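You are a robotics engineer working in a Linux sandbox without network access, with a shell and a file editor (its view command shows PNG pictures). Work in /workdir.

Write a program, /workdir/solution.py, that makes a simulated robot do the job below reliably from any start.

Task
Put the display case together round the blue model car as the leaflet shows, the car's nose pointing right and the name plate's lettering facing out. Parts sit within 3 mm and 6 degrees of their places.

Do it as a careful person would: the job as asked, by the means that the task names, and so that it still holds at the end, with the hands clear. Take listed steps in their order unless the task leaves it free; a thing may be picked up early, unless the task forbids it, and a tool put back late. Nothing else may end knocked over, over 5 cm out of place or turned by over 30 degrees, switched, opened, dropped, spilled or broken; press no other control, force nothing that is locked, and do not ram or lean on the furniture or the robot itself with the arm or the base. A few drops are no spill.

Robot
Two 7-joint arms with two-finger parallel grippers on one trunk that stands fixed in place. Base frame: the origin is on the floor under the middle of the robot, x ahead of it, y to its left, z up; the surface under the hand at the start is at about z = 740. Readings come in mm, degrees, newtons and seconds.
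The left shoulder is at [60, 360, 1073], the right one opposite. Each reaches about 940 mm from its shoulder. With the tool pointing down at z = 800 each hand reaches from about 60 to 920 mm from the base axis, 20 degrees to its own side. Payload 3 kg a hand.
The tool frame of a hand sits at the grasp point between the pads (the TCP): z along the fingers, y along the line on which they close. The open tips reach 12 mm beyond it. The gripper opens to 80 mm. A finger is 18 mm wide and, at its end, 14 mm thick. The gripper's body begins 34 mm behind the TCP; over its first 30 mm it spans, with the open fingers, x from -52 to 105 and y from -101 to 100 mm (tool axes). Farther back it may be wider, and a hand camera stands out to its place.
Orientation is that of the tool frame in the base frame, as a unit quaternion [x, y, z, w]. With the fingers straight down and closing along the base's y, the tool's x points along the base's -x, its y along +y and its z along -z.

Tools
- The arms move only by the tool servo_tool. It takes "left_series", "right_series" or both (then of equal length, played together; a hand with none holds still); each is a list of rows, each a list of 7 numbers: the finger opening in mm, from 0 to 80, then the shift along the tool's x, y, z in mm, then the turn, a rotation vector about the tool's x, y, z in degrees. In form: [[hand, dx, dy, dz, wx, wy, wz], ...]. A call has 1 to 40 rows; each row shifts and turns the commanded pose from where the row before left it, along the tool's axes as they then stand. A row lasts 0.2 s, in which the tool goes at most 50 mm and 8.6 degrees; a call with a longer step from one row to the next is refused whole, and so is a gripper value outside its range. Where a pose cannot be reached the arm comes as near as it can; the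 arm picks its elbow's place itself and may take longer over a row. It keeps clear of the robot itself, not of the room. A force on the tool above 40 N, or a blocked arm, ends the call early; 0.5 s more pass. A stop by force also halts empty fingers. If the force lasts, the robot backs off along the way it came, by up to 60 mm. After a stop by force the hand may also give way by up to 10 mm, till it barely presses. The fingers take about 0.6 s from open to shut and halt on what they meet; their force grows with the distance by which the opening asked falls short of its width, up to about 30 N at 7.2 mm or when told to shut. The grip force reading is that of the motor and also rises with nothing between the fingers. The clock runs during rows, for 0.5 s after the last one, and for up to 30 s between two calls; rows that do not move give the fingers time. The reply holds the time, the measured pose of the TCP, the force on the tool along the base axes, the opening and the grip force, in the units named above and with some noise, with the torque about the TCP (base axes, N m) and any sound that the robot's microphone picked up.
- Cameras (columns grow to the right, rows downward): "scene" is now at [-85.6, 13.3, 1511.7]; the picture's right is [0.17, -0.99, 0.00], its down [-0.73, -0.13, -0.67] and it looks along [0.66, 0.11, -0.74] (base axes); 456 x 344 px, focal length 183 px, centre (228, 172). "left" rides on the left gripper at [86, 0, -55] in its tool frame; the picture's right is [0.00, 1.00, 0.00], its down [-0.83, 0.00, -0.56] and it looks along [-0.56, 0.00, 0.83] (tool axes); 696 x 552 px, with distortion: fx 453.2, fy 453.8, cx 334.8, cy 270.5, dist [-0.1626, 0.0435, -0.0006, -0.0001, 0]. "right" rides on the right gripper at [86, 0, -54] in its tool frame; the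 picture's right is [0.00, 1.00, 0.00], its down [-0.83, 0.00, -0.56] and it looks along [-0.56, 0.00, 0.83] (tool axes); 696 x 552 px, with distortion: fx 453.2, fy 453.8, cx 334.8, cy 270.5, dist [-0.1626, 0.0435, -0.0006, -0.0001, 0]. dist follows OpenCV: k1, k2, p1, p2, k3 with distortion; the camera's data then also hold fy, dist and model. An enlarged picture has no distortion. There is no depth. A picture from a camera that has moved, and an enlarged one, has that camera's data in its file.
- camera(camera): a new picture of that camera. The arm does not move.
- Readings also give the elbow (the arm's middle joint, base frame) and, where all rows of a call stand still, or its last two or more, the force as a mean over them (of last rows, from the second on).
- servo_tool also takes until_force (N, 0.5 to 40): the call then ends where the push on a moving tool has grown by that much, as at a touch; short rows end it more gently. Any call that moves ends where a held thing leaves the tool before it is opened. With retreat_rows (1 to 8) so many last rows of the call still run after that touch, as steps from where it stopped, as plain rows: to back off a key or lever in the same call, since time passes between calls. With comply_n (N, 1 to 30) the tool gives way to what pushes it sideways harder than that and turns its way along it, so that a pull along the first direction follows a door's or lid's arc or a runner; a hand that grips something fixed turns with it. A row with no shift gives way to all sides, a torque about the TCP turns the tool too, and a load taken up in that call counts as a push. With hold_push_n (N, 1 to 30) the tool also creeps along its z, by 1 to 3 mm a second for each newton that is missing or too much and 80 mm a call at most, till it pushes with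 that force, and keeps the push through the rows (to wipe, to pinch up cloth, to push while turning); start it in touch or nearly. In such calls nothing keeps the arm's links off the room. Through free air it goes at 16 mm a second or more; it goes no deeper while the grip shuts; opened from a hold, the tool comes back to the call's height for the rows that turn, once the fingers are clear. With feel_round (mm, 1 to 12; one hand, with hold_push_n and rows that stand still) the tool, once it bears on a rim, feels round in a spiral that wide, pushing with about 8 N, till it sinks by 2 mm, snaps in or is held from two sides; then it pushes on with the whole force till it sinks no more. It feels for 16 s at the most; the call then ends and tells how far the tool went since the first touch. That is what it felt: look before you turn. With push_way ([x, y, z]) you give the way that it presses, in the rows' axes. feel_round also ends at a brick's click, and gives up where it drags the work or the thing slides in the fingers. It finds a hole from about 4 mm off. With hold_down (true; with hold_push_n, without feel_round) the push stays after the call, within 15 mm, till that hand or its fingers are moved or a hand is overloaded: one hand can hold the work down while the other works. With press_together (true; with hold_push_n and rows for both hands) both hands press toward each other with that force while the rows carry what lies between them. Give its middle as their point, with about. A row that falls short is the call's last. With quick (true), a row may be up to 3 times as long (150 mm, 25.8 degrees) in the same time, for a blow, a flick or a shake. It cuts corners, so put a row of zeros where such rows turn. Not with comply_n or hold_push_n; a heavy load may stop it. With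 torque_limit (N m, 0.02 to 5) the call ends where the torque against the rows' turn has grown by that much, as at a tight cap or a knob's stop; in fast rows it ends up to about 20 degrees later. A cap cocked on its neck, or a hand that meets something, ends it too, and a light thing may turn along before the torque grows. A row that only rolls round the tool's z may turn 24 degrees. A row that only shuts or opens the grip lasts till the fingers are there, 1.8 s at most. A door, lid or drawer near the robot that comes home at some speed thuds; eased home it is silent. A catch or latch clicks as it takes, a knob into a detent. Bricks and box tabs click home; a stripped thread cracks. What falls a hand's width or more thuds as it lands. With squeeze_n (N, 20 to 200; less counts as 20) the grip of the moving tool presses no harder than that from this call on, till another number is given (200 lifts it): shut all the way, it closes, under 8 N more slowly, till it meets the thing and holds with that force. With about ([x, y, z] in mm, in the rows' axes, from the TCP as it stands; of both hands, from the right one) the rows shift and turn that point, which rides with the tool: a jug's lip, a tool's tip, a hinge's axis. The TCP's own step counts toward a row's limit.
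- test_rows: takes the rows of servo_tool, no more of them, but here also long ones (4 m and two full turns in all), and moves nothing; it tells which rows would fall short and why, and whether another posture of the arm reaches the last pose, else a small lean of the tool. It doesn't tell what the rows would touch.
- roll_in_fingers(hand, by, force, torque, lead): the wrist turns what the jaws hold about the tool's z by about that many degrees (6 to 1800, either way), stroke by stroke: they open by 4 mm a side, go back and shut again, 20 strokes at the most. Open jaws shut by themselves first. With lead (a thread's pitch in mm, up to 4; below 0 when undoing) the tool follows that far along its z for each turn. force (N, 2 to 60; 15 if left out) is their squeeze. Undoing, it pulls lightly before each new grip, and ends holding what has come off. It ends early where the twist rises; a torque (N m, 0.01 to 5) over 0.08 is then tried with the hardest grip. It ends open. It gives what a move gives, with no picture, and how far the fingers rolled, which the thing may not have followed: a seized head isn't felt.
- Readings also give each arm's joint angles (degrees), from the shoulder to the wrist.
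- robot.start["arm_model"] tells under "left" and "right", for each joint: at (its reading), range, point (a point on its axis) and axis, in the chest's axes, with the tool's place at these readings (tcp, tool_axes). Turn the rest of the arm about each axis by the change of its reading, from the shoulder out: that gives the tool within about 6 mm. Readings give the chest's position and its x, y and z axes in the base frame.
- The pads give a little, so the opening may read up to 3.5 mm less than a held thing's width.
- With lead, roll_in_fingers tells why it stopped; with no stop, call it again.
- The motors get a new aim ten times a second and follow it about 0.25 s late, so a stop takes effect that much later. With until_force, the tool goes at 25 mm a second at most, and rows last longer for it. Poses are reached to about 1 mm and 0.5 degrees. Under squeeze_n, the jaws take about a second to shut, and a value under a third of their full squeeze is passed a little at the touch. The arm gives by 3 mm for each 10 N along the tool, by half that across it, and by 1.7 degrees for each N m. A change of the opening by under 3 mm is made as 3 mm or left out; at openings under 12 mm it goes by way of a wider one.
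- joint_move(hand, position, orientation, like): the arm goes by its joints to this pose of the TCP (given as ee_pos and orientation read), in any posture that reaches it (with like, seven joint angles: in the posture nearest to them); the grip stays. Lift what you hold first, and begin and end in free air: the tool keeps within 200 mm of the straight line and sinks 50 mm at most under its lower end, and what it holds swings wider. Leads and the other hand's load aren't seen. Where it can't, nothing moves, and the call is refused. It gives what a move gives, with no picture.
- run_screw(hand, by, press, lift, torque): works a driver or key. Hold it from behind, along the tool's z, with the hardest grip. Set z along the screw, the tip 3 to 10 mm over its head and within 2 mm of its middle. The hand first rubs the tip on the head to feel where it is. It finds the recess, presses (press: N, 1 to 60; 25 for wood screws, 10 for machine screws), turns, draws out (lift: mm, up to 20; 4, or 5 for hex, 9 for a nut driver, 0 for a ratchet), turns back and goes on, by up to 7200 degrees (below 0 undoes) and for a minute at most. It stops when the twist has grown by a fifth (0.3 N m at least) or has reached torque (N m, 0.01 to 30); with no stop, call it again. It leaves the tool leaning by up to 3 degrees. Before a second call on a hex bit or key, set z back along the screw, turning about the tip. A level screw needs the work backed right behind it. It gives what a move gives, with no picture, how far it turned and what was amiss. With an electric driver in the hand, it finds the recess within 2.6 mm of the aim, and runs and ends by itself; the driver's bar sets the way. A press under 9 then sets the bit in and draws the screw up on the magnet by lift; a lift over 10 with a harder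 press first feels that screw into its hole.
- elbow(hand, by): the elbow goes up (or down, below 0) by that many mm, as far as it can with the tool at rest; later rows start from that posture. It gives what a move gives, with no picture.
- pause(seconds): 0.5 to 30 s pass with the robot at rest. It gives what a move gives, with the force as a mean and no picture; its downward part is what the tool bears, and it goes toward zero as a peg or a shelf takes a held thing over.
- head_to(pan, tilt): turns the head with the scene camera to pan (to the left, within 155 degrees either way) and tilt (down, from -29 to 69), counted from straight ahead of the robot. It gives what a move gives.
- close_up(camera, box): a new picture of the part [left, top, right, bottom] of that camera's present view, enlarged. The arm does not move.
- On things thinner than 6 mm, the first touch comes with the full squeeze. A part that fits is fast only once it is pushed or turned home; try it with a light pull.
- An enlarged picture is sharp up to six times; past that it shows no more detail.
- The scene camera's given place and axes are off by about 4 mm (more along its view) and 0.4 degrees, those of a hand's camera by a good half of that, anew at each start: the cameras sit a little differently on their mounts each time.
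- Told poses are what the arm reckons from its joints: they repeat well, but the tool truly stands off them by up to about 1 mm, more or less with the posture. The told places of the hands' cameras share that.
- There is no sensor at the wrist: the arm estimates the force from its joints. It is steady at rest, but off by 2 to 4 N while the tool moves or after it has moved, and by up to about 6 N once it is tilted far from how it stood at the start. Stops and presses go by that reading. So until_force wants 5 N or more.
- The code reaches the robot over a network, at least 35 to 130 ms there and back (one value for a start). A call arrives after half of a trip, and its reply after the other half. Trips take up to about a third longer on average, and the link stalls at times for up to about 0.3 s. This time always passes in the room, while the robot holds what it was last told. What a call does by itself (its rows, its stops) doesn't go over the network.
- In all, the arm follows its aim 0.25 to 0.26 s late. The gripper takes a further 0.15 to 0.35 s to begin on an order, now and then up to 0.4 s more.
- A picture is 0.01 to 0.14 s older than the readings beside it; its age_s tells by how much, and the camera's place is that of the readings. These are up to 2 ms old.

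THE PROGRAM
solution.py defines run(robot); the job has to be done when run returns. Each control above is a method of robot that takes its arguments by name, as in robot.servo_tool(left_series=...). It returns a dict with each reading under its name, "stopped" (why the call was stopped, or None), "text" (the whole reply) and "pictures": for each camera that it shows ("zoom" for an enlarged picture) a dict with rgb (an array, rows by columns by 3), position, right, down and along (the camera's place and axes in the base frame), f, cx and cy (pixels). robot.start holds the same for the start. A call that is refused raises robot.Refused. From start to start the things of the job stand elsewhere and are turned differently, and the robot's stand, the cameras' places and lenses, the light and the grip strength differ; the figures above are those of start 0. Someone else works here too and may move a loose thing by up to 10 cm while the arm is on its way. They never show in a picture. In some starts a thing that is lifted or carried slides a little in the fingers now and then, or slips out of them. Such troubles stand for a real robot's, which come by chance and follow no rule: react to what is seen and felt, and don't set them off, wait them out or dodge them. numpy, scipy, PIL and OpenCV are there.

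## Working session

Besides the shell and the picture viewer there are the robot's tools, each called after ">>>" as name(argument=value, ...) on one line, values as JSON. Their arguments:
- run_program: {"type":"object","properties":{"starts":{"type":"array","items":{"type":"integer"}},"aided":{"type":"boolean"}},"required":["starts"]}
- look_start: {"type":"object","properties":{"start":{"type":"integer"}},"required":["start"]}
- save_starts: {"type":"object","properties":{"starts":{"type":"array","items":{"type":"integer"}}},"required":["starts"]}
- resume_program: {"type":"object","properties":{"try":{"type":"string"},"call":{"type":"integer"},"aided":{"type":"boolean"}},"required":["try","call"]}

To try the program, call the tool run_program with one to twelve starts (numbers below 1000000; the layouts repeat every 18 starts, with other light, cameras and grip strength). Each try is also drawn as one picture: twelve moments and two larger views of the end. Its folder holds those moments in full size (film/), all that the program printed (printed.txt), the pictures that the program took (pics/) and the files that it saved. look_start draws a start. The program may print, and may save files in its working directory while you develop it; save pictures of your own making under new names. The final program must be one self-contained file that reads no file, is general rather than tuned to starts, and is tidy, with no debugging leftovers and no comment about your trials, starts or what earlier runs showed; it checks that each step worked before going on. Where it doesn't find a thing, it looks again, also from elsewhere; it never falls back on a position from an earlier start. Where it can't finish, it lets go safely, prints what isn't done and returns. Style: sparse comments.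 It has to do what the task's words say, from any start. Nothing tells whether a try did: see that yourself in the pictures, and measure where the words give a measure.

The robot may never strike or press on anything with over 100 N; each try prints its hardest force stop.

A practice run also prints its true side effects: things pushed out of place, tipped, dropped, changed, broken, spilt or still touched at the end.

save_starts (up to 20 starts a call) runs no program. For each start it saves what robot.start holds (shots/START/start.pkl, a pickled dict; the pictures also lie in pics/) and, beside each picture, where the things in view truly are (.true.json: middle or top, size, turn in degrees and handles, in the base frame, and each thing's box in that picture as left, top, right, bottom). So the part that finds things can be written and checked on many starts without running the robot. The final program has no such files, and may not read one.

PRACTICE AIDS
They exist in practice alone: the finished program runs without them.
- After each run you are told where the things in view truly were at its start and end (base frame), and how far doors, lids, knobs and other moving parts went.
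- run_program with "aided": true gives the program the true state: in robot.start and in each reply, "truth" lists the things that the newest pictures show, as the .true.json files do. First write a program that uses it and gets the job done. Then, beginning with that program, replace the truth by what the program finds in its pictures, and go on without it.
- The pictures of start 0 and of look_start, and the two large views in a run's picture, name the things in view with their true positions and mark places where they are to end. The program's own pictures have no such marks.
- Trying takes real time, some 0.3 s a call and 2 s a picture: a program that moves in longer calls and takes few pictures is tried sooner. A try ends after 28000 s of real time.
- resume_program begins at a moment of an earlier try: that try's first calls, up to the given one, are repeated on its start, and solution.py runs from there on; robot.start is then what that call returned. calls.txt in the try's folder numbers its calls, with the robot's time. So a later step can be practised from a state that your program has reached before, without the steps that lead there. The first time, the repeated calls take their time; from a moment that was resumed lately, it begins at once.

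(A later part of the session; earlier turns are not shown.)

View /workdir/runs/002_start1/pics/000_scene.png

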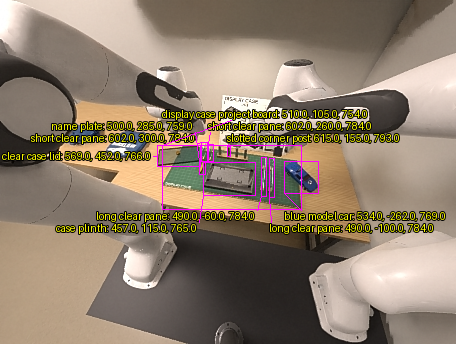

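```bash
cd /workdir; cat > tab.py <<'E'
import json,glob,pickle,sys
for i in range(18):
    print('---',i)
    seen={}
    for c in ['scene','left','right']:
        for t in json.load(open(f'shots/{i}/pics/000_{c}.true.json'))['things']:
            seen[(t['name'],tuple(t['centre']))]=t
    for k in sorted(seen):
        t=seen[k]
        print('  ',t['name'][:18].ljust(18),t['centre'],t['size'],t['yaw'],t['tilt'],t['foot_top_z'],{a:b for a,b in t.items() if a not in('name','centre','size','yaw','tilt','foot_top_z','box')} or '')
    s=pickle.load(open(f'shots/{i}/start.pkl','rb'))
    print('  ',s['left_ee_pos'],s['right_ee_pos'],s['head pan, tilt'],s['chest position'],s['pictures']['left']['f'],s['pictures']['scene']['f'],s['pictures']['scene']['position'])
E
python3 tab.py
```

```text
--- 0
   blue model car     [541.0, -185.0, 774.0] [187.0, 82.0, 48.0] 0.0 0 [750.0, 798.0] 
   case plinth        [507.0, 115.0, 765.0] [252.0, 160.0, 30.0] -90.0 0 [750.0, 780.0] 
   clear case lid     [553.0, 445.0, 766.0] [243.0, 131.0, 33.0] -138.0 0 [750.0, 783.0] 
   display case proje [560.0, 105.0, 754.0] [720.0, 320.0, 28.0] -90.0 0 [740.0, 768.0] 
   long clear pane    [540.0, -100.0, 784.0] [213.0, 3.0, 68.0] 0.0 0 [750.0, 818.0] 
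   long clear pane    [540.0, -60.0, 784.0] [213.0, 3.0, 68.0] 0.0 0 [750.0, 818.0] 
   name plate         [490.0, 283.0, 759.0] [76.0, 12.0, 18.0] 0.0 0 [750.0, 768.0] 
   short clear pane   [652.0, 260.0, 784.0] [101.0, 3.0, 68.0] 0.0 0 [750.0, 818.0] 
   short clear pane   [652.0, 300.0, 784.0] [101.0, 3.0, 68.0] 0.0 0 [750.0, 818.0] 
   slotted corner pos [665.0, 55.0, 793.0] [14.0, 14.0, 87.0] -90.0 0 [750.0, 837.0] 
   slotted corner pos [665.0, 105.0, 793.0] [14.0, 14.0, 87.0] -90.0 0 [750.0, 837.0] 
   slotted corner pos [665.0, 155.0, 793.0] [14.0, 14.0, 87.0] -90.0 0 [750.0, 837.0] 
   slotted corner pos [665.0, 205.0, 793.0] [14.0, 14.0, 87.0] -90.0 0 [750.0, 837.0] 
   [509.3, 328.5, 1061.4] [505.0, -104.0, 1062.9] [9.6, 48.1] [-0.1, 0.1, 1073.0] 453.2 183.2 [ -85.6   13.3 1511.7]
--- 1
   blue model car     [534.0, -262.0, 769.0] [187.0, 82.0, 48.0] -133.0 5 [736.0, 802.0] 
   case plinth        [457.0, 115.0, 765.0] [252.0, 160.0, 30.0] -90.0 0 [750.0, 780.0] 
   clear case lid     [569.0, 452.0, 766.0] [243.0, 131.0, 33.0] 110.0 0 [750.0, 783.0] 
   display case proje [510.0, 105.0, 754.0] [720.0, 320.0, 28.0] -90.0 0 [740.0, 768.0] 
   long clear pane    [490.0, -100.0, 784.0] [213.0, 3.0, 68.0] 0.0 0 [750.0, 818.0] 
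   long clear pane    [490.0, -60.0, 784.0] [213.0, 3.0, 68.0] 0.0 0 [750.0, 818.0] 
   name plate         [500.0, 285.0, 759.0] [76.0, 12.0, 18.0] -2.0 0 [750.0, 768.0] 
   short clear pane   [602.0, 260.0, 784.0] [101.0, 3.0, 68.0] 0.0 0 [750.0, 818.0] 
   short clear pane   [602.0, 300.0, 784.0] [101.0, 3.0, 68.0] 0.0 0 [750.0, 818.0] 
   slotted corner pos [615.0, 55.0, 793.0] [14.0, 14.0, 87.0] -90.0 0 [750.0, 837.0] 
   slotted corner pos [615.0, 105.0, 793.0] [14.0, 14.0, 87.0] -90.0 0 [750.0, 837.0] 
   slotted corner pos [615.0, 155.0, 793.0] [14.0, 14.0, 87.0] -90.0 0 [750.0, 837.0] 
   slotted corner pos [615.0, 205.0, 793.0] [14.0, 14.0, 87.0] -90.0 0 [750.0, 837.0] 
   [474.6, 322.6, 996.0] [406.1, -60.1, 1061.0] [11.2, 51.4] [-0.1, -0.0, 1073.0] 453.2 171.0 [ -89.    14.9 1507.3]
--- 2
   blue model car     [653.0, -257.0, 769.0] [187.0, 82.0, 48.0] -113.0 5 [736.0, 801.0] 
   case plinth        [657.0, 115.0, 765.0] [252.0, 160.0, 30.0] -90.0 0 [750.0, 780.0] 
   clear case lid     [644.0, 413.0, 766.0] [243.0, 131.0, 33.0] -10.0 0 [750.0, 783.0] 
   display case proje [710.0, 105.0, 754.0] [720.0, 320.0, 28.0] -90.0 0 [740.0, 768.0] 
   long clear pane    [690.0, -100.0, 784.0] [213.0, 3.0, 68.0] 0.0 0 [750.0, 818.0] 
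   long clear pane    [690.0, -60.0, 784.0] [213.0, 3.0, 68.0] 0.0 0 [750.0, 818.0] 
   name plate         [626.0, 276.0, 759.0] [76.0, 12.0, 18.0] -9.0 0 [750.0, 768.0] 
   short clear pane   [802.0, 260.0, 784.0] [101.0, 3.0, 68.0] 0.0 0 [750.0, 818.0] 
   short clear pane   [802.0, 300.0, 784.0] [101.0, 3.0, 68.0] 0.0 0 [750.0, 818.0] 
   slotted corner pos [815.0, 55.0, 793.0] [14.0, 14.0, 87.0] -90.0 0 [750.0, 837.0] 
   slotted corner pos [815.0, 105.0, 793.0] [14.0, 14.0, 87.0] -90.0 0 [750.0, 837.0] 
   slotted corner pos [815.0, 155.0, 793.0] [14.0, 14.0, 87.0] -90.0 0 [750.0, 837.0] 
   slotted corner pos [815.0, 205.0, 793.0] [14.0, 14.0, 87.0] -90.0 0 [750.0, 837.0] 
   [521.4, 275.9, 1093.4] [654.7, -209.4, 1083.7] [6.7, 44.1] [-0.1, -0.2, 1073.0] 453.2 191.8 [ -81.7    9.6 1517.4]
--- 3
   blue model car     [696.0, -341.0, 769.0] [187.0, 82.0, 48.0] -100.0 5 [736.0, 801.0] 
   case plinth        [607.0, 15.0, 765.0] [252.0, 160.0, 30.0] -90.0 0 [750.0, 780.0] 
   clear case lid     [606.0, 366.0, 765.0] [243.0, 131.0, 33.0] -19.0 4 [740.0, 790.0] 
   display case proje [660.0, 5.0, 754.0] [720.0, 320.0, 28.0] -90.0 0 [740.0, 768.0] 
   long clear pane    [640.0, -200.0, 784.0] [213.0, 3.0, 68.0] 0.0 0 [750.0, 818.0] 
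   long clear pane    [640.0, -160.0, 784.0] [213.0, 3.0, 68.0] 0.0 0 [750.0, 818.0] 
   name plate         [590.0, 183.0, 759.0] [76.0, 12.0, 18.0] 0.0 0 [750.0, 768.0] 
   short clear pane   [752.0, 160.0, 784.0] [101.0, 3.0, 68.0] 0.0 0 [750.0, 818.0] 
   short clear pane   [752.0, 200.0, 784.0] [101.0, 3.0, 68.0] 0.0 0 [750.0, 818.0] 
   slotted corner pos [765.0, -45.0, 793.0] [14.0, 14.0, 87.0] -90.0 0 [750.0, 837.0] 
   slotted corner pos [765.0, 5.0, 793.0] [14.0, 14.0, 87.0] -90.0 0 [750.0, 837.0] 
   slotted corner pos [765.0, 55.0, 793.0] [14.0, 14.0, 87.0] -90.0 0 [750.0, 837.0] 
   slotted corner pos [765.0, 105.0, 793.0] [14.0, 14.0, 87.0] -90.0 0 [750.0, 837.0] 
   [581.2, 194.9, 1080.6] [598.4, -281.0, 1028.4] [3.2, 46.0] [-0.0, 0.1, 1073.0] 453.2 228.7 [ -82.7    4.5 1514.8]
--- 4
   blue model car     [648.0, -385.0, 769.0] [187.0, 82.0, 48.0] -86.0 5 [736.0, 802.0] 
   case plinth        [607.0, -35.0, 765.0] [252.0, 160.0, 30.0] -90.0 0 [750.0, 780.0] 
   clear case lid     [572.0, 316.0, 764.0] [243.0, 131.0, 33.0] 165.0 4 [740.0, 789.0] 
   display case proje [660.0, -45.0, 754.0] [720.0, 320.0, 28.0] -90.0 0 [740.0, 768.0] 
   long clear pane    [640.0, -250.0, 784.0] [213.0, 3.0, 68.0] 0.0 0 [750.0, 818.0] 
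   long clear pane    [640.0, -210.0, 784.0] [213.0, 3.0, 68.0] 0.0 0 [750.0, 818.0] 
   name plate         [553.0, 143.0, 759.0] [76.0, 12.0, 18.0] -19.0 0 [750.0, 768.0] 
   short clear pane   [752.0, 110.0, 784.0] [101.0, 3.0, 68.0] 0.0 0 [750.0, 818.0] 
   short clear pane   [752.0, 150.0, 784.0] [101.0, 3.0, 68.0] 0.0 0 [750.0, 818.0] 
   slotted corner pos [765.0, -95.0, 793.0] [14.0, 14.0, 87.0] -90.0 0 [750.0, 837.0] 
   slotted corner pos [765.0, -45.0, 793.0] [14.0, 14.0, 87.0] -90.0 0 [750.0, 837.0] 
   slotted corner pos [765.0, 5.0, 793.0] [14.0, 14.0, 87.0] -90.0 0 [750.0, 837.0] 
   slotted corner pos [765.0, 55.0, 793.0] [14.0, 14.0, 87.0] -90.0 0 [750.0, 837.0] 
   [541.0, 213.7, 1033.9] [466.4, -253.0, 1074.7] [-3.5, 48.3] [0.1, 0.1, 1073.2] 453.2 175.9 [ -84.8   -4.9 1511.5]
--- 5
   blue model car     [724.0, -248.0, 769.0] [187.0, 82.0, 48.0] 126.0 5 [736.0, 803.0] 
   case plinth        [657.0, 115.0, 765.0] [252.0, 160.0, 30.0] -90.0 0 [750.0, 780.0] 
   clear case lid     [641.0, 467.0, 766.0] [243.0, 131.0, 33.0] 103.0 4 [740.0, 793.0] 
   display case proje [710.0, 105.0, 754.0] [720.0, 320.0, 28.0] -90.0 0 [740.0, 768.0] 
   long clear pane    [690.0, -100.0, 784.0] [213.0, 3.0, 68.0] 0.0 0 [750.0, 818.0] 
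   long clear pane    [690.0, -60.0, 784.0] [213.0, 3.0, 68.0] 0.0 0 [750.0, 818.0] 
   name plate         [640.0, 283.0, 759.0] [76.0, 12.0, 18.0] 0.0 0 [750.0, 768.0] 
   short clear pane   [802.0, 260.0, 784.0] [101.0, 3.0, 68.0] 0.0 0 [750.0, 818.0] 
   short clear pane   [802.0, 300.0, 784.0] [101.0, 3.0, 68.0] 0.0 0 [750.0, 818.0] 
   slotted corner pos [815.0, 55.0, 793.0] [14.0, 14.0, 87.0] -90.0 0 [750.0, 837.0] 
   slotted corner pos [815.0, 105.0, 793.0] [14.0, 14.0, 87.0] -90.0 0 [750.0, 837.0] 
   slotted corner pos [815.0, 155.0, 793.0] [14.0, 14.0, 87.0] -90.0 0 [750.0, 837.0] 
   slotted corner pos [815.0, 205.0, 793.0] [14.0, 14.0, 87.0] -90.0 0 [750.0, 837.0] 
   [509.2, 326.3, 1023.1] [612.2, -154.7, 1035.2] [11.9, 32.3] [-0.1, 0.1, 1073.0] 453.2 172.4 [ -75.5   18.6 1535.4]
--- 6
   blue model car     [541.0, -285.0, 774.0] [187.0, 82.0, 48.0] 0.0 0 [750.0, 798.0] 
   case plinth        [507.0, 15.0, 765.0] [252.0, 160.0, 30.0] -90.0 0 [750.0, 780.0] 
   clear case lid     [627.0, 343.0, 765.0] [243.0, 131.0, 33.0] 13.0 4 [740.0, 791.0] 
   display case leafl [857.0, -35.0, 873.0] [420.0, 193.0, 265.0] -88.0 0 [740.0, 1005.0] 
   display case proje [560.0, 5.0, 754.0] [720.0, 320.0, 28.0] -90.0 0 [740.0, 768.0] 
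   long clear pane    [540.0, -200.0, 784.0] [213.0, 3.0, 68.0] 0.0 0 [750.0, 818.0] 
   long clear pane    [540.0, -160.0, 784.0] [213.0, 3.0, 68.0] 0.0 0 [750.0, 818.0] 
   name plate         [472.0, 202.0, 759.0] [76.0, 12.0, 18.0] 178.0 0 [750.0, 768.0] 
   short clear pane   [652.0, 160.0, 784.0] [101.0, 3.0, 68.0] 0.0 0 [750.0, 818.0] 
   short clear pane   [652.0, 200.0, 784.0] [101.0, 3.0, 68.0] 0.0 0 [750.0, 818.0] 
   slotted corner pos [665.0, -45.0, 793.0] [14.0, 14.0, 87.0] -90.0 0 [750.0, 837.0] 
   slotted corner pos [665.0, 5.0, 793.0] [14.0, 14.0, 87.0] -90.0 0 [750.0, 837.0] 
   slotted corner pos [665.0, 55.0, 793.0] [14.0, 14.0, 87.0] -90.0 0 [750.0, 837.0] 
   slotted corner pos [665.0, 105.0, 793.0] [14.0, 14.0, 87.0] -90.0 0 [750.0, 837.0] 
   [597.3, 211.1, 1085.5] [620.5, -245.3, 1017.5] [4.5, 48.8] [-0.1, -0.1, 1073.1] 453.2 223.6 [ -85.4    6.2 1510.8]
--- 7
   blue model car     [471.0, -256.0, 769.0] [187.0, 82.0, 48.0] 47.0 5 [736.0, 803.0] 
   case plinth        [457.0, 115.0, 765.0] [252.0, 160.0, 30.0] -90.0 0 [750.0, 780.0] 
   clear case lid     [486.0, 481.0, 765.0] [243.0, 131.0, 33.0] 144.0 4 [740.0, 791.0] 
   display case leafl [826.0, 168.0, 873.0] [420.0, 193.0, 265.0] -101.0 0 [740.0, 1005.0] 
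   display case proje [510.0, 105.0, 754.0] [720.0, 320.0, 28.0] -90.0 0 [740.0, 768.0] 
   long clear pane    [490.0, -100.0, 784.0] [213.0, 3.0, 68.0] 0.0 0 [750.0, 818.0] 
   long clear pane    [490.0, -60.0, 784.0] [213.0, 3.0, 68.0] 0.0 0 [750.0, 818.0] 
   name plate         [440.0, 283.0, 759.0] [76.0, 12.0, 18.0] 0.0 0 [750.0, 768.0] 
   short clear pane   [602.0, 260.0, 784.0] [101.0, 3.0, 68.0] 0.0 0 [750.0, 818.0] 
   short clear pane   [602.0, 300.0, 784.0] [101.0, 3.0, 68.0] 0.0 0 [750.0, 818.0] 
   slotted corner pos [615.0, 55.0, 793.0] [14.0, 14.0, 87.0] -90.0 0 [750.0, 837.0] 
   slotted corner pos [615.0, 105.0, 793.0] [14.0, 14.0, 87.0] -90.0 0 [750.0, 837.0] 
   slotted corner pos [615.0, 155.0, 793.0] [14.0, 14.0, 87.0] -90.0 0 [750.0, 837.0] 
   slotted corner pos [615.0, 205.0, 793.0] [14.0, 14.0, 87.0] -90.0 0 [750.0, 837.0] 
   [467.8, 242.0, 1087.2] [479.1, -74.5, 1018.7] [13.4, 52.6] [-0.0, -0.1, 1072.7] 453.2 191.7 [ -90.8   17.5 1505.7]
--- 8
   blue model car     [566.0, -357.0, 769.0] [187.0, 82.0, 48.0] -97.0 5 [736.0, 801.0] 
   case plinth        [557.0, 15.0, 765.0] [252.0, 160.0, 30.0] -90.0 0 [750.0, 780.0] 
   clear case lid     [501.0, 311.0, 766.0] [243.0, 131.0, 33.0] 173.0 4 [740.0, 792.0] 
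   display case leafl [911.0, 70.0, 873.0] [420.0, 193.0, 265.0] -94.0 0 [740.0, 1005.0] 
   display case proje [610.0, 5.0, 754.0] [720.0, 320.0, 28.0] -90.0 0 [740.0, 768.0] 
   long clear pane    [590.0, -200.0, 784.0] [213.0, 3.0, 68.0] 0.0 0 [750.0, 818.0] 
   long clear pane    [590.0, -160.0, 784.0] [213.0, 3.0, 68.0] 0.0 0 [750.0, 818.0] 
   name plate         [540.0, 183.0, 759.0] [76.0, 12.0, 18.0] 0.0 0 [750.0, 768.0] 
   short clear pane   [702.0, 160.0, 784.0] [101.0, 3.0, 68.0] 0.0 0 [750.0, 818.0] 
   short clear pane   [702.0, 200.0, 784.0] [101.0, 3.0, 68.0] 0.0 0 [750.0, 818.0] 
   slotted corner pos [715.0, -45.0, 793.0] [14.0, 14.0, 87.0] -90.0 0 [750.0, 837.0] 
   slotted corner pos [715.0, 5.0, 793.0] [14.0, 14.0, 87.0] -90.0 0 [750.0, 837.0] 
   slotted corner pos [715.0, 55.0, 793.0] [14.0, 14.0, 87.0] -90.0 0 [750.0, 837.0] 
   slotted corner pos [715.0, 105.0, 793.0] [14.0, 14.0, 87.0] -90.0 0 [750.0, 837.0] 
   [655.5, 236.4, 993.0] [475.7, -258.9, 1004.5] [0.3, 49.1] [-0.1, -0.1, 1073.0] 453.2 225.1 [-8.5400e+01  4.0000e-01  1.5104e+03]
--- 9
   blue model car     [462.0, -364.0, 769.0] [187.0, 82.0, 48.0] 114.0 5 [736.0, 801.0] 
   case plinth        [457.0, 15.0, 765.0] [252.0, 160.0, 30.0] -90.0 0 [750.0, 780.0] 
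   clear case lid     [460.0, 349.0, 764.0] [243.0, 131.0, 33.0] 5.0 5 [740.0, 788.0] 
   display case leafl [816.0, 142.0, 873.0] [420.0, 193.0, 265.0] -83.0 0 [740.0, 1005.0] 
   display case proje [510.0, 5.0, 754.0] [720.0, 320.0, 28.0] -90.0 0 [740.0, 768.0] 
   long clear pane    [490.0, -200.0, 784.0] [213.0, 3.0, 68.0] 0.0 0 [750.0, 818.0] 
   long clear pane    [490.0, -160.0, 784.0] [213.0, 3.0, 68.0] 0.0 0 [750.0, 818.0] 
   name plate         [393.0, 193.0, 759.0] [76.0, 12.0, 18.0] -142.0 0 [750.0, 768.0] 
   short clear pane   [602.0, 160.0, 784.0] [101.0, 3.0, 68.0] 0.0 0 [750.0, 818.0] 
   short clear pane   [602.0, 200.0, 784.0] [101.0, 3.0, 68.0] 0.0 0 [750.0, 818.0] 
   slotted corner pos [615.0, -45.0, 793.0] [14.0, 14.0, 87.0] -90.0 0 [750.0, 837.0] 
   slotted corner pos [615.0, 5.0, 793.0] [14.0, 14.0, 87.0] -90.0 0 [750.0, 837.0] 
   slotted corner pos [615.0, 55.0, 793.0] [14.0, 14.0, 87.0] -90.0 0 [750.0, 837.0] 
   slotted corner pos [615.0, 105.0, 793.0] [14.0, 14.0, 87.0] -90.0 0 [750.0, 837.0] 
   [625.7, 219.9, 1047.5] [489.3, -189.3, 1055.2] [2.2, 50.5] [0.1, 0.1, 1073.0] 453.2 183.5 [ -86.7    3.  1508.5]
--- 10
   blue model car     [641.0, -235.0, 774.0] [187.0, 82.0, 48.0] 0.0 0 [750.0, 798.0] 
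   case plinth        [607.0, 65.0, 765.0] [252.0, 160.0, 30.0] -90.0 0 [750.0, 780.0] 
   clear case lid     [677.0, 390.0, 766.0] [243.0, 131.0, 33.0] -6.0 0 [750.0, 783.0] 
   display case proje [660.0, 55.0, 754.0] [720.0, 320.0, 28.0] -90.0 0 [740.0, 768.0] 
   long clear pane    [640.0, -150.0, 784.0] [213.0, 3.0, 68.0] 0.0 0 [750.0, 818.0] 
   long clear pane    [640.0, -110.0, 784.0] [213.0, 3.0, 68.0] 0.0 0 [750.0, 818.0] 
   name plate         [609.0, 273.0, 759.0] [76.0, 12.0, 18.0] -25.0 0 [750.0, 768.0] 
   short clear pane   [752.0, 210.0, 784.0] [101.0, 3.0, 68.0] 0.0 0 [750.0, 818.0] 
   short clear pane   [752.0, 250.0, 784.0] [101.0, 3.0, 68.0] 0.0 0 [750.0, 818.0] 
   slotted corner pos [765.0, 5.0, 793.0] [14.0, 14.0, 87.0] -90.0 0 [750.0, 837.0] 
   slotted corner pos [765.0, 55.0, 793.0] [14.0, 14.0, 87.0] -90.0 0 [750.0, 837.0] 
   slotted corner pos [765.0, 105.0, 793.0] [14.0, 14.0, 87.0] -90.0 0 [750.0, 837.0] 
   slotted corner pos [765.0, 155.0, 793.0] [14.0, 14.0, 87.0] -90.0 0 [750.0, 837.0] 
   [482.5, 270.8, 1040.8] [596.6, -265.6, 1055.2] [4.7, 44.6] [-0.0, -0.1, 1073.0] 453.2 227.1 [ -81.8    6.6 1516.8]
--- 11
   blue model car     [586.0, -253.0, 774.0] [187.0, 82.0, 48.0] 156.0 10 [736.0, 811.0] 
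   case plinth        [557.0, 115.0, 765.0] [252.0, 160.0, 30.0] -90.0 0 [750.0, 780.0] 
   clear case lid     [587.0, 452.0, 766.0] [243.0, 131.0, 33.0] -129.0 0 [750.0, 783.0] 
   display case leafl [920.0, 54.0, 873.0] [420.0, 193.0, 265.0] -89.0 0 [740.0, 1005.0] 
   display case proje [610.0, 105.0, 754.0] [720.0, 320.0, 28.0] -90.0 0 [740.0, 768.0] 
   long clear pane    [590.0, -100.0, 784.0] [213.0, 3.0, 68.0] 0.0 0 [750.0, 818.0] 
   long clear pane    [590.0, -60.0, 784.0] [213.0, 3.0, 68.0] 0.0 0 [750.0, 818.0] 
   name plate         [567.0, 279.0, 759.0] [76.0, 12.0, 18.0] 167.0 0 [750.0, 768.0] 
   short clear pane   [702.0, 260.0, 784.0] [101.0, 3.0, 68.0] 0.0 0 [750.0, 818.0] 
   short clear pane   [702.0, 300.0, 784.0] [101.0, 3.0, 68.0] 0.0 0 [750.0, 818.0] 
   slotted corner pos [715.0, 55.0, 793.0] [14.0, 14.0, 87.0] -90.0 0 [750.0, 837.0] 
   slotted corner pos [715.0, 105.0, 793.0] [14.0, 14.0, 87.0] -90.0 0 [750.0, 837.0] 
   slotted corner pos [715.0, 155.0, 793.0] [14.0, 14.0, 87.0] -90.0 0 [750.0, 837.0] 
   slotted corner pos [715.0, 205.0, 793.0] [14.0, 14.0, 87.0] -90.0 0 [750.0, 837.0] 
   [522.4, 362.4, 1070.9] [660.9, -127.4, 1082.9] [6.5, 46.8] [-0.1, 0.1, 1073.0] 453.2 191.5 [ -83.9    9.2 1513.6]
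--- 12
   blue model car     [529.0, -310.0, 774.0] [187.0, 82.0, 48.0] -146.0 0 [750.0, 798.0] 
   case plinth        [557.0, 15.0, 765.0] [252.0, 160.0, 30.0] -90.0 0 [750.0, 780.0] 
   clear case lid     [616.0, 379.0, 765.0] [243.0, 131.0, 33.0] 9.0 6 [740.0, 790.0] 
   display case leafl [922.0, -38.0, 873.0] [420.0, 193.0, 265.0] -96.0 0 [740.0, 1005.0] 
   display case proje [610.0, 5.0, 754.0] [720.0, 320.0, 28.0] -90.0 0 [740.0, 768.0] 
   long clear pane    [590.0, -200.0, 784.0] [213.0, 3.0, 68.0] 0.0 0 [750.0, 818.0] 
   long clear pane    [590.0, -160.0, 784.0] [213.0, 3.0, 68.0] 0.0 0 [750.0, 818.0] 
   name plate         [465.0, 238.0, 759.0] [76.0, 12.0, 18.0] -176.0 0 [750.0, 768.0] 
   short clear pane   [702.0, 160.0, 784.0] [101.0, 3.0, 68.0] 0.0 0 [750.0, 818.0] 
   short clear pane   [702.0, 200.0, 784.0] [101.0, 3.0, 68.0] 0.0 0 [750.0, 818.0] 
   slotted corner pos [715.0, -45.0, 793.0] [14.0, 14.0, 87.0] -90.0 0 [750.0, 837.0] 
   slotted corner pos [715.0, 5.0, 793.0] [14.0, 14.0, 87.0] -90.0 0 [750.0, 837.0] 
   slotted corner pos [715.0, 55.0, 793.0] [14.0, 14.0, 87.0] -90.0 0 [750.0, 837.0] 
   slotted corner pos [715.0, 105.0, 793.0] [14.0, 14.0, 87.0] -90.0 0 [750.0, 837.0] 
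   [591.4, 302.8, 1094.3] [629.1, -256.4, 1084.8] [2.8, 48.0] [-0.0, 0.2, 1072.9] 453.2 235.4 [ -84.5    3.8 1511.9]
--- 13
   blue model car     [620.0, -302.0, 770.0] [187.0, 82.0, 48.0] -165.0 9 [739.0, 801.0] 
   case plinth        [607.0, 65.0, 765.0] [252.0, 160.0, 30.0] -90.0 0 [750.0, 780.0] 
   clear case lid     [688.0, 402.0, 766.0] [243.0, 131.0, 33.0] 2.0 0 [750.0, 783.0] 
   display case proje [660.0, 55.0, 754.0] [720.0, 320.0, 28.0] -90.0 0 [740.0, 768.0] 
   long clear pane    [640.0, -150.0, 784.0] [213.0, 3.0, 68.0] 0.0 0 [750.0, 818.0] 
   long clear pane    [640.0, -110.0, 784.0] [213.0, 3.0, 68.0] 0.0 0 [750.0, 818.0] 
   name plate         [519.0, 229.0, 759.0] [76.0, 12.0, 18.0] 171.0 0 [750.0, 768.0] 
   short clear pane   [752.0, 210.0, 784.0] [101.0, 3.0, 68.0] 0.0 0 [750.0, 818.0] 
   short clear pane   [752.0, 250.0, 784.0] [101.0, 3.0, 68.0] 0.0 0 [750.0, 818.0] 
   slotted corner pos [765.0, 5.0, 793.0] [14.0, 14.0, 87.0] -90.0 0 [750.0, 837.0] 
   slotted corner pos [765.0, 55.0, 793.0] [14.0, 14.0, 87.0] -90.0 0 [750.0, 837.0] 
   slotted corner pos [765.0, 105.0, 793.0] [14.0, 14.0, 87.0] -90.0 0 [750.0, 837.0] 
   slotted corner pos [765.0, 155.0, 793.0] [14.0, 14.0, 87.0] -90.0 0 [750.0, 837.0] 
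   [570.7, 240.3, 1000.4] [502.4, -183.8, 1002.3] [1.6, 46.1] [0.1, -0.1, 1073.1] 453.2 207.6 [ -82.8    2.3 1514.5]
--- 14
   blue model car     [761.0, -249.0, 769.0] [187.0, 82.0, 48.0] 67.0 5 [736.0, 802.0] 
   case plinth        [657.0, 115.0, 765.0] [252.0, 160.0, 30.0] -90.0 0 [750.0, 780.0] 
   clear case lid     [695.0, 418.0, 766.0] [243.0, 131.0, 33.0] 6.0 0 [750.0, 783.0] 
   display case leafl [991.0, 28.0, 873.0] [420.0, 193.0, 265.0] -92.0 0 [740.0, 1005.0] 
   display case proje [710.0, 105.0, 754.0] [720.0, 320.0, 28.0] -90.0 0 [740.0, 768.0] 
   long clear pane    [690.0, -100.0, 784.0] [213.0, 3.0, 68.0] 0.0 0 [750.0, 818.0] 
   long clear pane    [690.0, -60.0, 784.0] [213.0, 3.0, 68.0] 0.0 0 [750.0, 818.0] 
   name plate         [640.0, 283.0, 759.0] [76.0, 12.0, 18.0] 0.0 0 [750.0, 768.0] 
   short clear pane   [802.0, 260.0, 784.0] [101.0, 3.0, 68.0] 0.0 0 [750.0, 818.0] 
   short clear pane   [802.0, 300.0, 784.0] [101.0, 3.0, 68.0] 0.0 0 [750.0, 818.0] 
   slotted corner pos [815.0, 55.0, 793.0] [14.0, 14.0, 87.0] -90.0 0 [750.0, 837.0] 
   slotted corner pos [815.0, 105.0, 793.0] [14.0, 14.0, 87.0] -90.0 0 [750.0, 837.0] 
   slotted corner pos [815.0, 155.0, 793.0] [14.0, 14.0, 87.0] -90.0 0 [750.0, 837.0] 
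   slotted corner pos [815.0, 205.0, 793.0] [14.0, 14.0, 87.0] -90.0 0 [750.0, 837.0] 
   [549.9, 342.8, 1068.4] [647.1, -198.9, 999.0] [8.1, 44.0] [0.2, -0.1, 1072.9] 453.2 170.1 [ -81.9   11.6 1517.5]
--- 15
   blue model car     [690.0, -235.0, 774.0] [187.0, 82.0, 48.0] 0.0 0 [750.0, 798.0] 
   case plinth        [657.0, 65.0, 765.0] [252.0, 160.0, 30.0] -90.0 0 [750.0, 780.0] 
   clear case lid     [639.0, 336.0, 766.0] [243.0, 131.0, 33.0] 3.0 0 [750.0, 783.0] 
   display case proje [710.0, 55.0, 754.0] [720.0, 320.0, 28.0] -90.0 0 [740.0, 768.0] 
   long clear pane    [690.0, -150.0, 784.0] [213.0, 3.0, 68.0] 0.0 0 [750.0, 818.0] 
   long clear pane    [690.0, -110.0, 784.0] [213.0, 3.0, 68.0] 0.0 0 [750.0, 818.0] 
   name plate         [581.0, 231.0, 759.0] [76.0, 12.0, 18.0] -6.0 0 [750.0, 768.0] 
   short clear pane   [802.0, 210.0, 784.0] [101.0, 3.0, 68.0] 0.0 0 [750.0, 818.0] 
   short clear pane   [802.0, 250.0, 784.0] [101.0, 3.0, 68.0] 0.0 0 [750.0, 818.0] 
   slotted corner pos [815.0, 5.0, 793.0] [14.0, 14.0, 87.0] -90.0 0 [750.0, 837.0] 
   slotted corner pos [815.0, 55.0, 793.0] [14.0, 14.0, 87.0] -90.0 0 [750.0, 837.0] 
   slotted corner pos [815.0, 105.0, 793.0] [14.0, 14.0, 87.0] -90.0 0 [750.0, 837.0] 
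   slotted corner pos [815.0, 155.0, 793.0] [14.0, 14.0, 87.0] -90.0 0 [750.0, 837.0] 
   [591.8, 259.9, 1011.1] [607.4, -264.4, 994.0] [2.2, 44.8] [-0.1, -0.2, 1073.0] 453.2 182.1 [ -81.8    3.1 1516.4]
--- 16
   blue model car     [606.0, -237.0, 769.0] [187.0, 82.0, 48.0] -95.0 5 [736.0, 801.0] 
   case plinth        [507.0, 115.0, 765.0] [252.0, 160.0, 30.0] -90.0 0 [750.0, 780.0] 
   clear case lid     [450.0, 438.0, 765.0] [243.0, 131.0, 33.0] -10.0 4 [740.0, 789.0] 
   display case leafl [867.0, 197.0, 873.0] [420.0, 193.0, 265.0] -87.0 0 [740.0, 1005.0] 
   display case proje [560.0, 105.0, 754.0] [720.0, 320.0, 28.0] -90.0 0 [740.0, 768.0] 
   long clear pane    [540.0, -100.0, 784.0] [213.0, 3.0, 68.0] 0.0 0 [750.0, 818.0] 
   long clear pane    [540.0, -60.0, 784.0] [213.0, 3.0, 68.0] 0.0 0 [750.0, 818.0] 
   name plate         [383.0, 224.0, 746.0] [76.0, 12.0, 18.0] 85.0 90 [740.0, 752.0] 
   short clear pane   [652.0, 260.0, 784.0] [101.0, 3.0, 68.0] 0.0 0 [750.0, 818.0] 
   short clear pane   [652.0, 300.0, 784.0] [101.0, 3.0, 68.0] 0.0 0 [750.0, 818.0] 
   slotted corner pos [665.0, 55.0, 793.0] [14.0, 14.0, 87.0] -90.0 0 [750.0, 837.0] 
   slotted corner pos [665.0, 105.0, 793.0] [14.0, 14.0, 87.0] -90.0 0 [750.0, 837.0] 
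   slotted corner pos [665.0, 155.0, 793.0] [14.0, 14.0, 87.0] -90.0 0 [750.0, 837.0] 
   slotted corner pos [665.0, 205.0, 793.0] [14.0, 14.0, 87.0] -90.0 0 [750.0, 837.0] 
   [503.8, 267.3, 1046.4] [608.3, -110.3, 1043.1] [6.7, 51.2] [-0.1, 0.1, 1072.9] 453.2 177.2 [ -87.9    9.  1507.5]
--- 17
   blue model car     [616.0, -243.0, 774.0] [187.0, 82.0, 48.0] -155.0 0 [750.0, 798.0] 
   case plinth        [557.0, 115.0, 765.0] [252.0, 160.0, 30.0] -90.0 0 [750.0, 780.0] 
   clear case lid     [640.0, 453.0, 766.0] [243.0, 131.0, 33.0] -150.0 0 [750.0, 783.0] 
   display case proje [610.0, 105.0, 754.0] [720.0, 320.0, 28.0] -90.0 0 [740.0, 768.0] 
   long clear pane    [590.0, -100.0, 784.0] [213.0, 3.0, 68.0] 0.0 0 [750.0, 818.0] 
   long clear pane    [590.0, -60.0, 784.0] [213.0, 3.0, 68.0] 0.0 0 [750.0, 818.0] 
   name plate         [540.0, 283.0, 759.0] [76.0, 12.0, 18.0] 0.0 0 [750.0, 768.0] 
   short clear pane   [702.0, 260.0, 784.0] [101.0, 3.0, 68.0] 0.0 0 [750.0, 818.0] 
   short clear pane   [702.0, 300.0, 784.0] [101.0, 3.0, 68.0] 0.0 0 [750.0, 818.0] 
   slotted corner pos [715.0, 55.0, 793.0] [14.0, 14.0, 87.0] -90.0 0 [750.0, 837.0] 
   slotted corner pos [715.0, 105.0, 793.0] [14.0, 14.0, 87.0] -90.0 0 [750.0, 837.0] 
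   slotted corner pos [715.0, 155.0, 793.0] [14.0, 14.0, 87.0] -90.0 0 [750.0, 837.0] 
   slotted corner pos [715.0, 205.0, 793.0] [14.0, 14.0, 87.0] -90.0 0 [750.0, 837.0] 
   [570.2, 310.5, 1054.0] [607.7, -185.3, 1095.4] [8.8, 44.1] [0.0, -0.1, 1072.9] 453.2 228.2 [ -82.    12.6 1517.5]
```

```bash
cd /workdir; mkdir -p tmp; cat > mont.py <<'E'
import pickle,numpy as np,cv2
for g in range(3):
    rows=[]
    for i in range(g*6,g*6+6):
        s=pickle.load(open(f'shots/{i}/start.pkl','rb'))
        p=s['pictures']
        a=cv2.resize(p['scene']['rgb'],(456,344)); 
        l=cv2.resize(p['left']['rgb'][::-1,::-1],(434,344)); r=cv2.resize(p['right']['rgb'][::-1,::-1],(434,344))
        im=np.hstack([a,l,r]).copy(); cv2.putText(im,str(i),(5,25),0,1,(255,0,0),2)
        rows.append(im)
    cv2.imwrite(f'tmp/m{g}.png',np.vstack(rows)[...,::-1])
E
python3 mont.py
```

```text
(no output)
```

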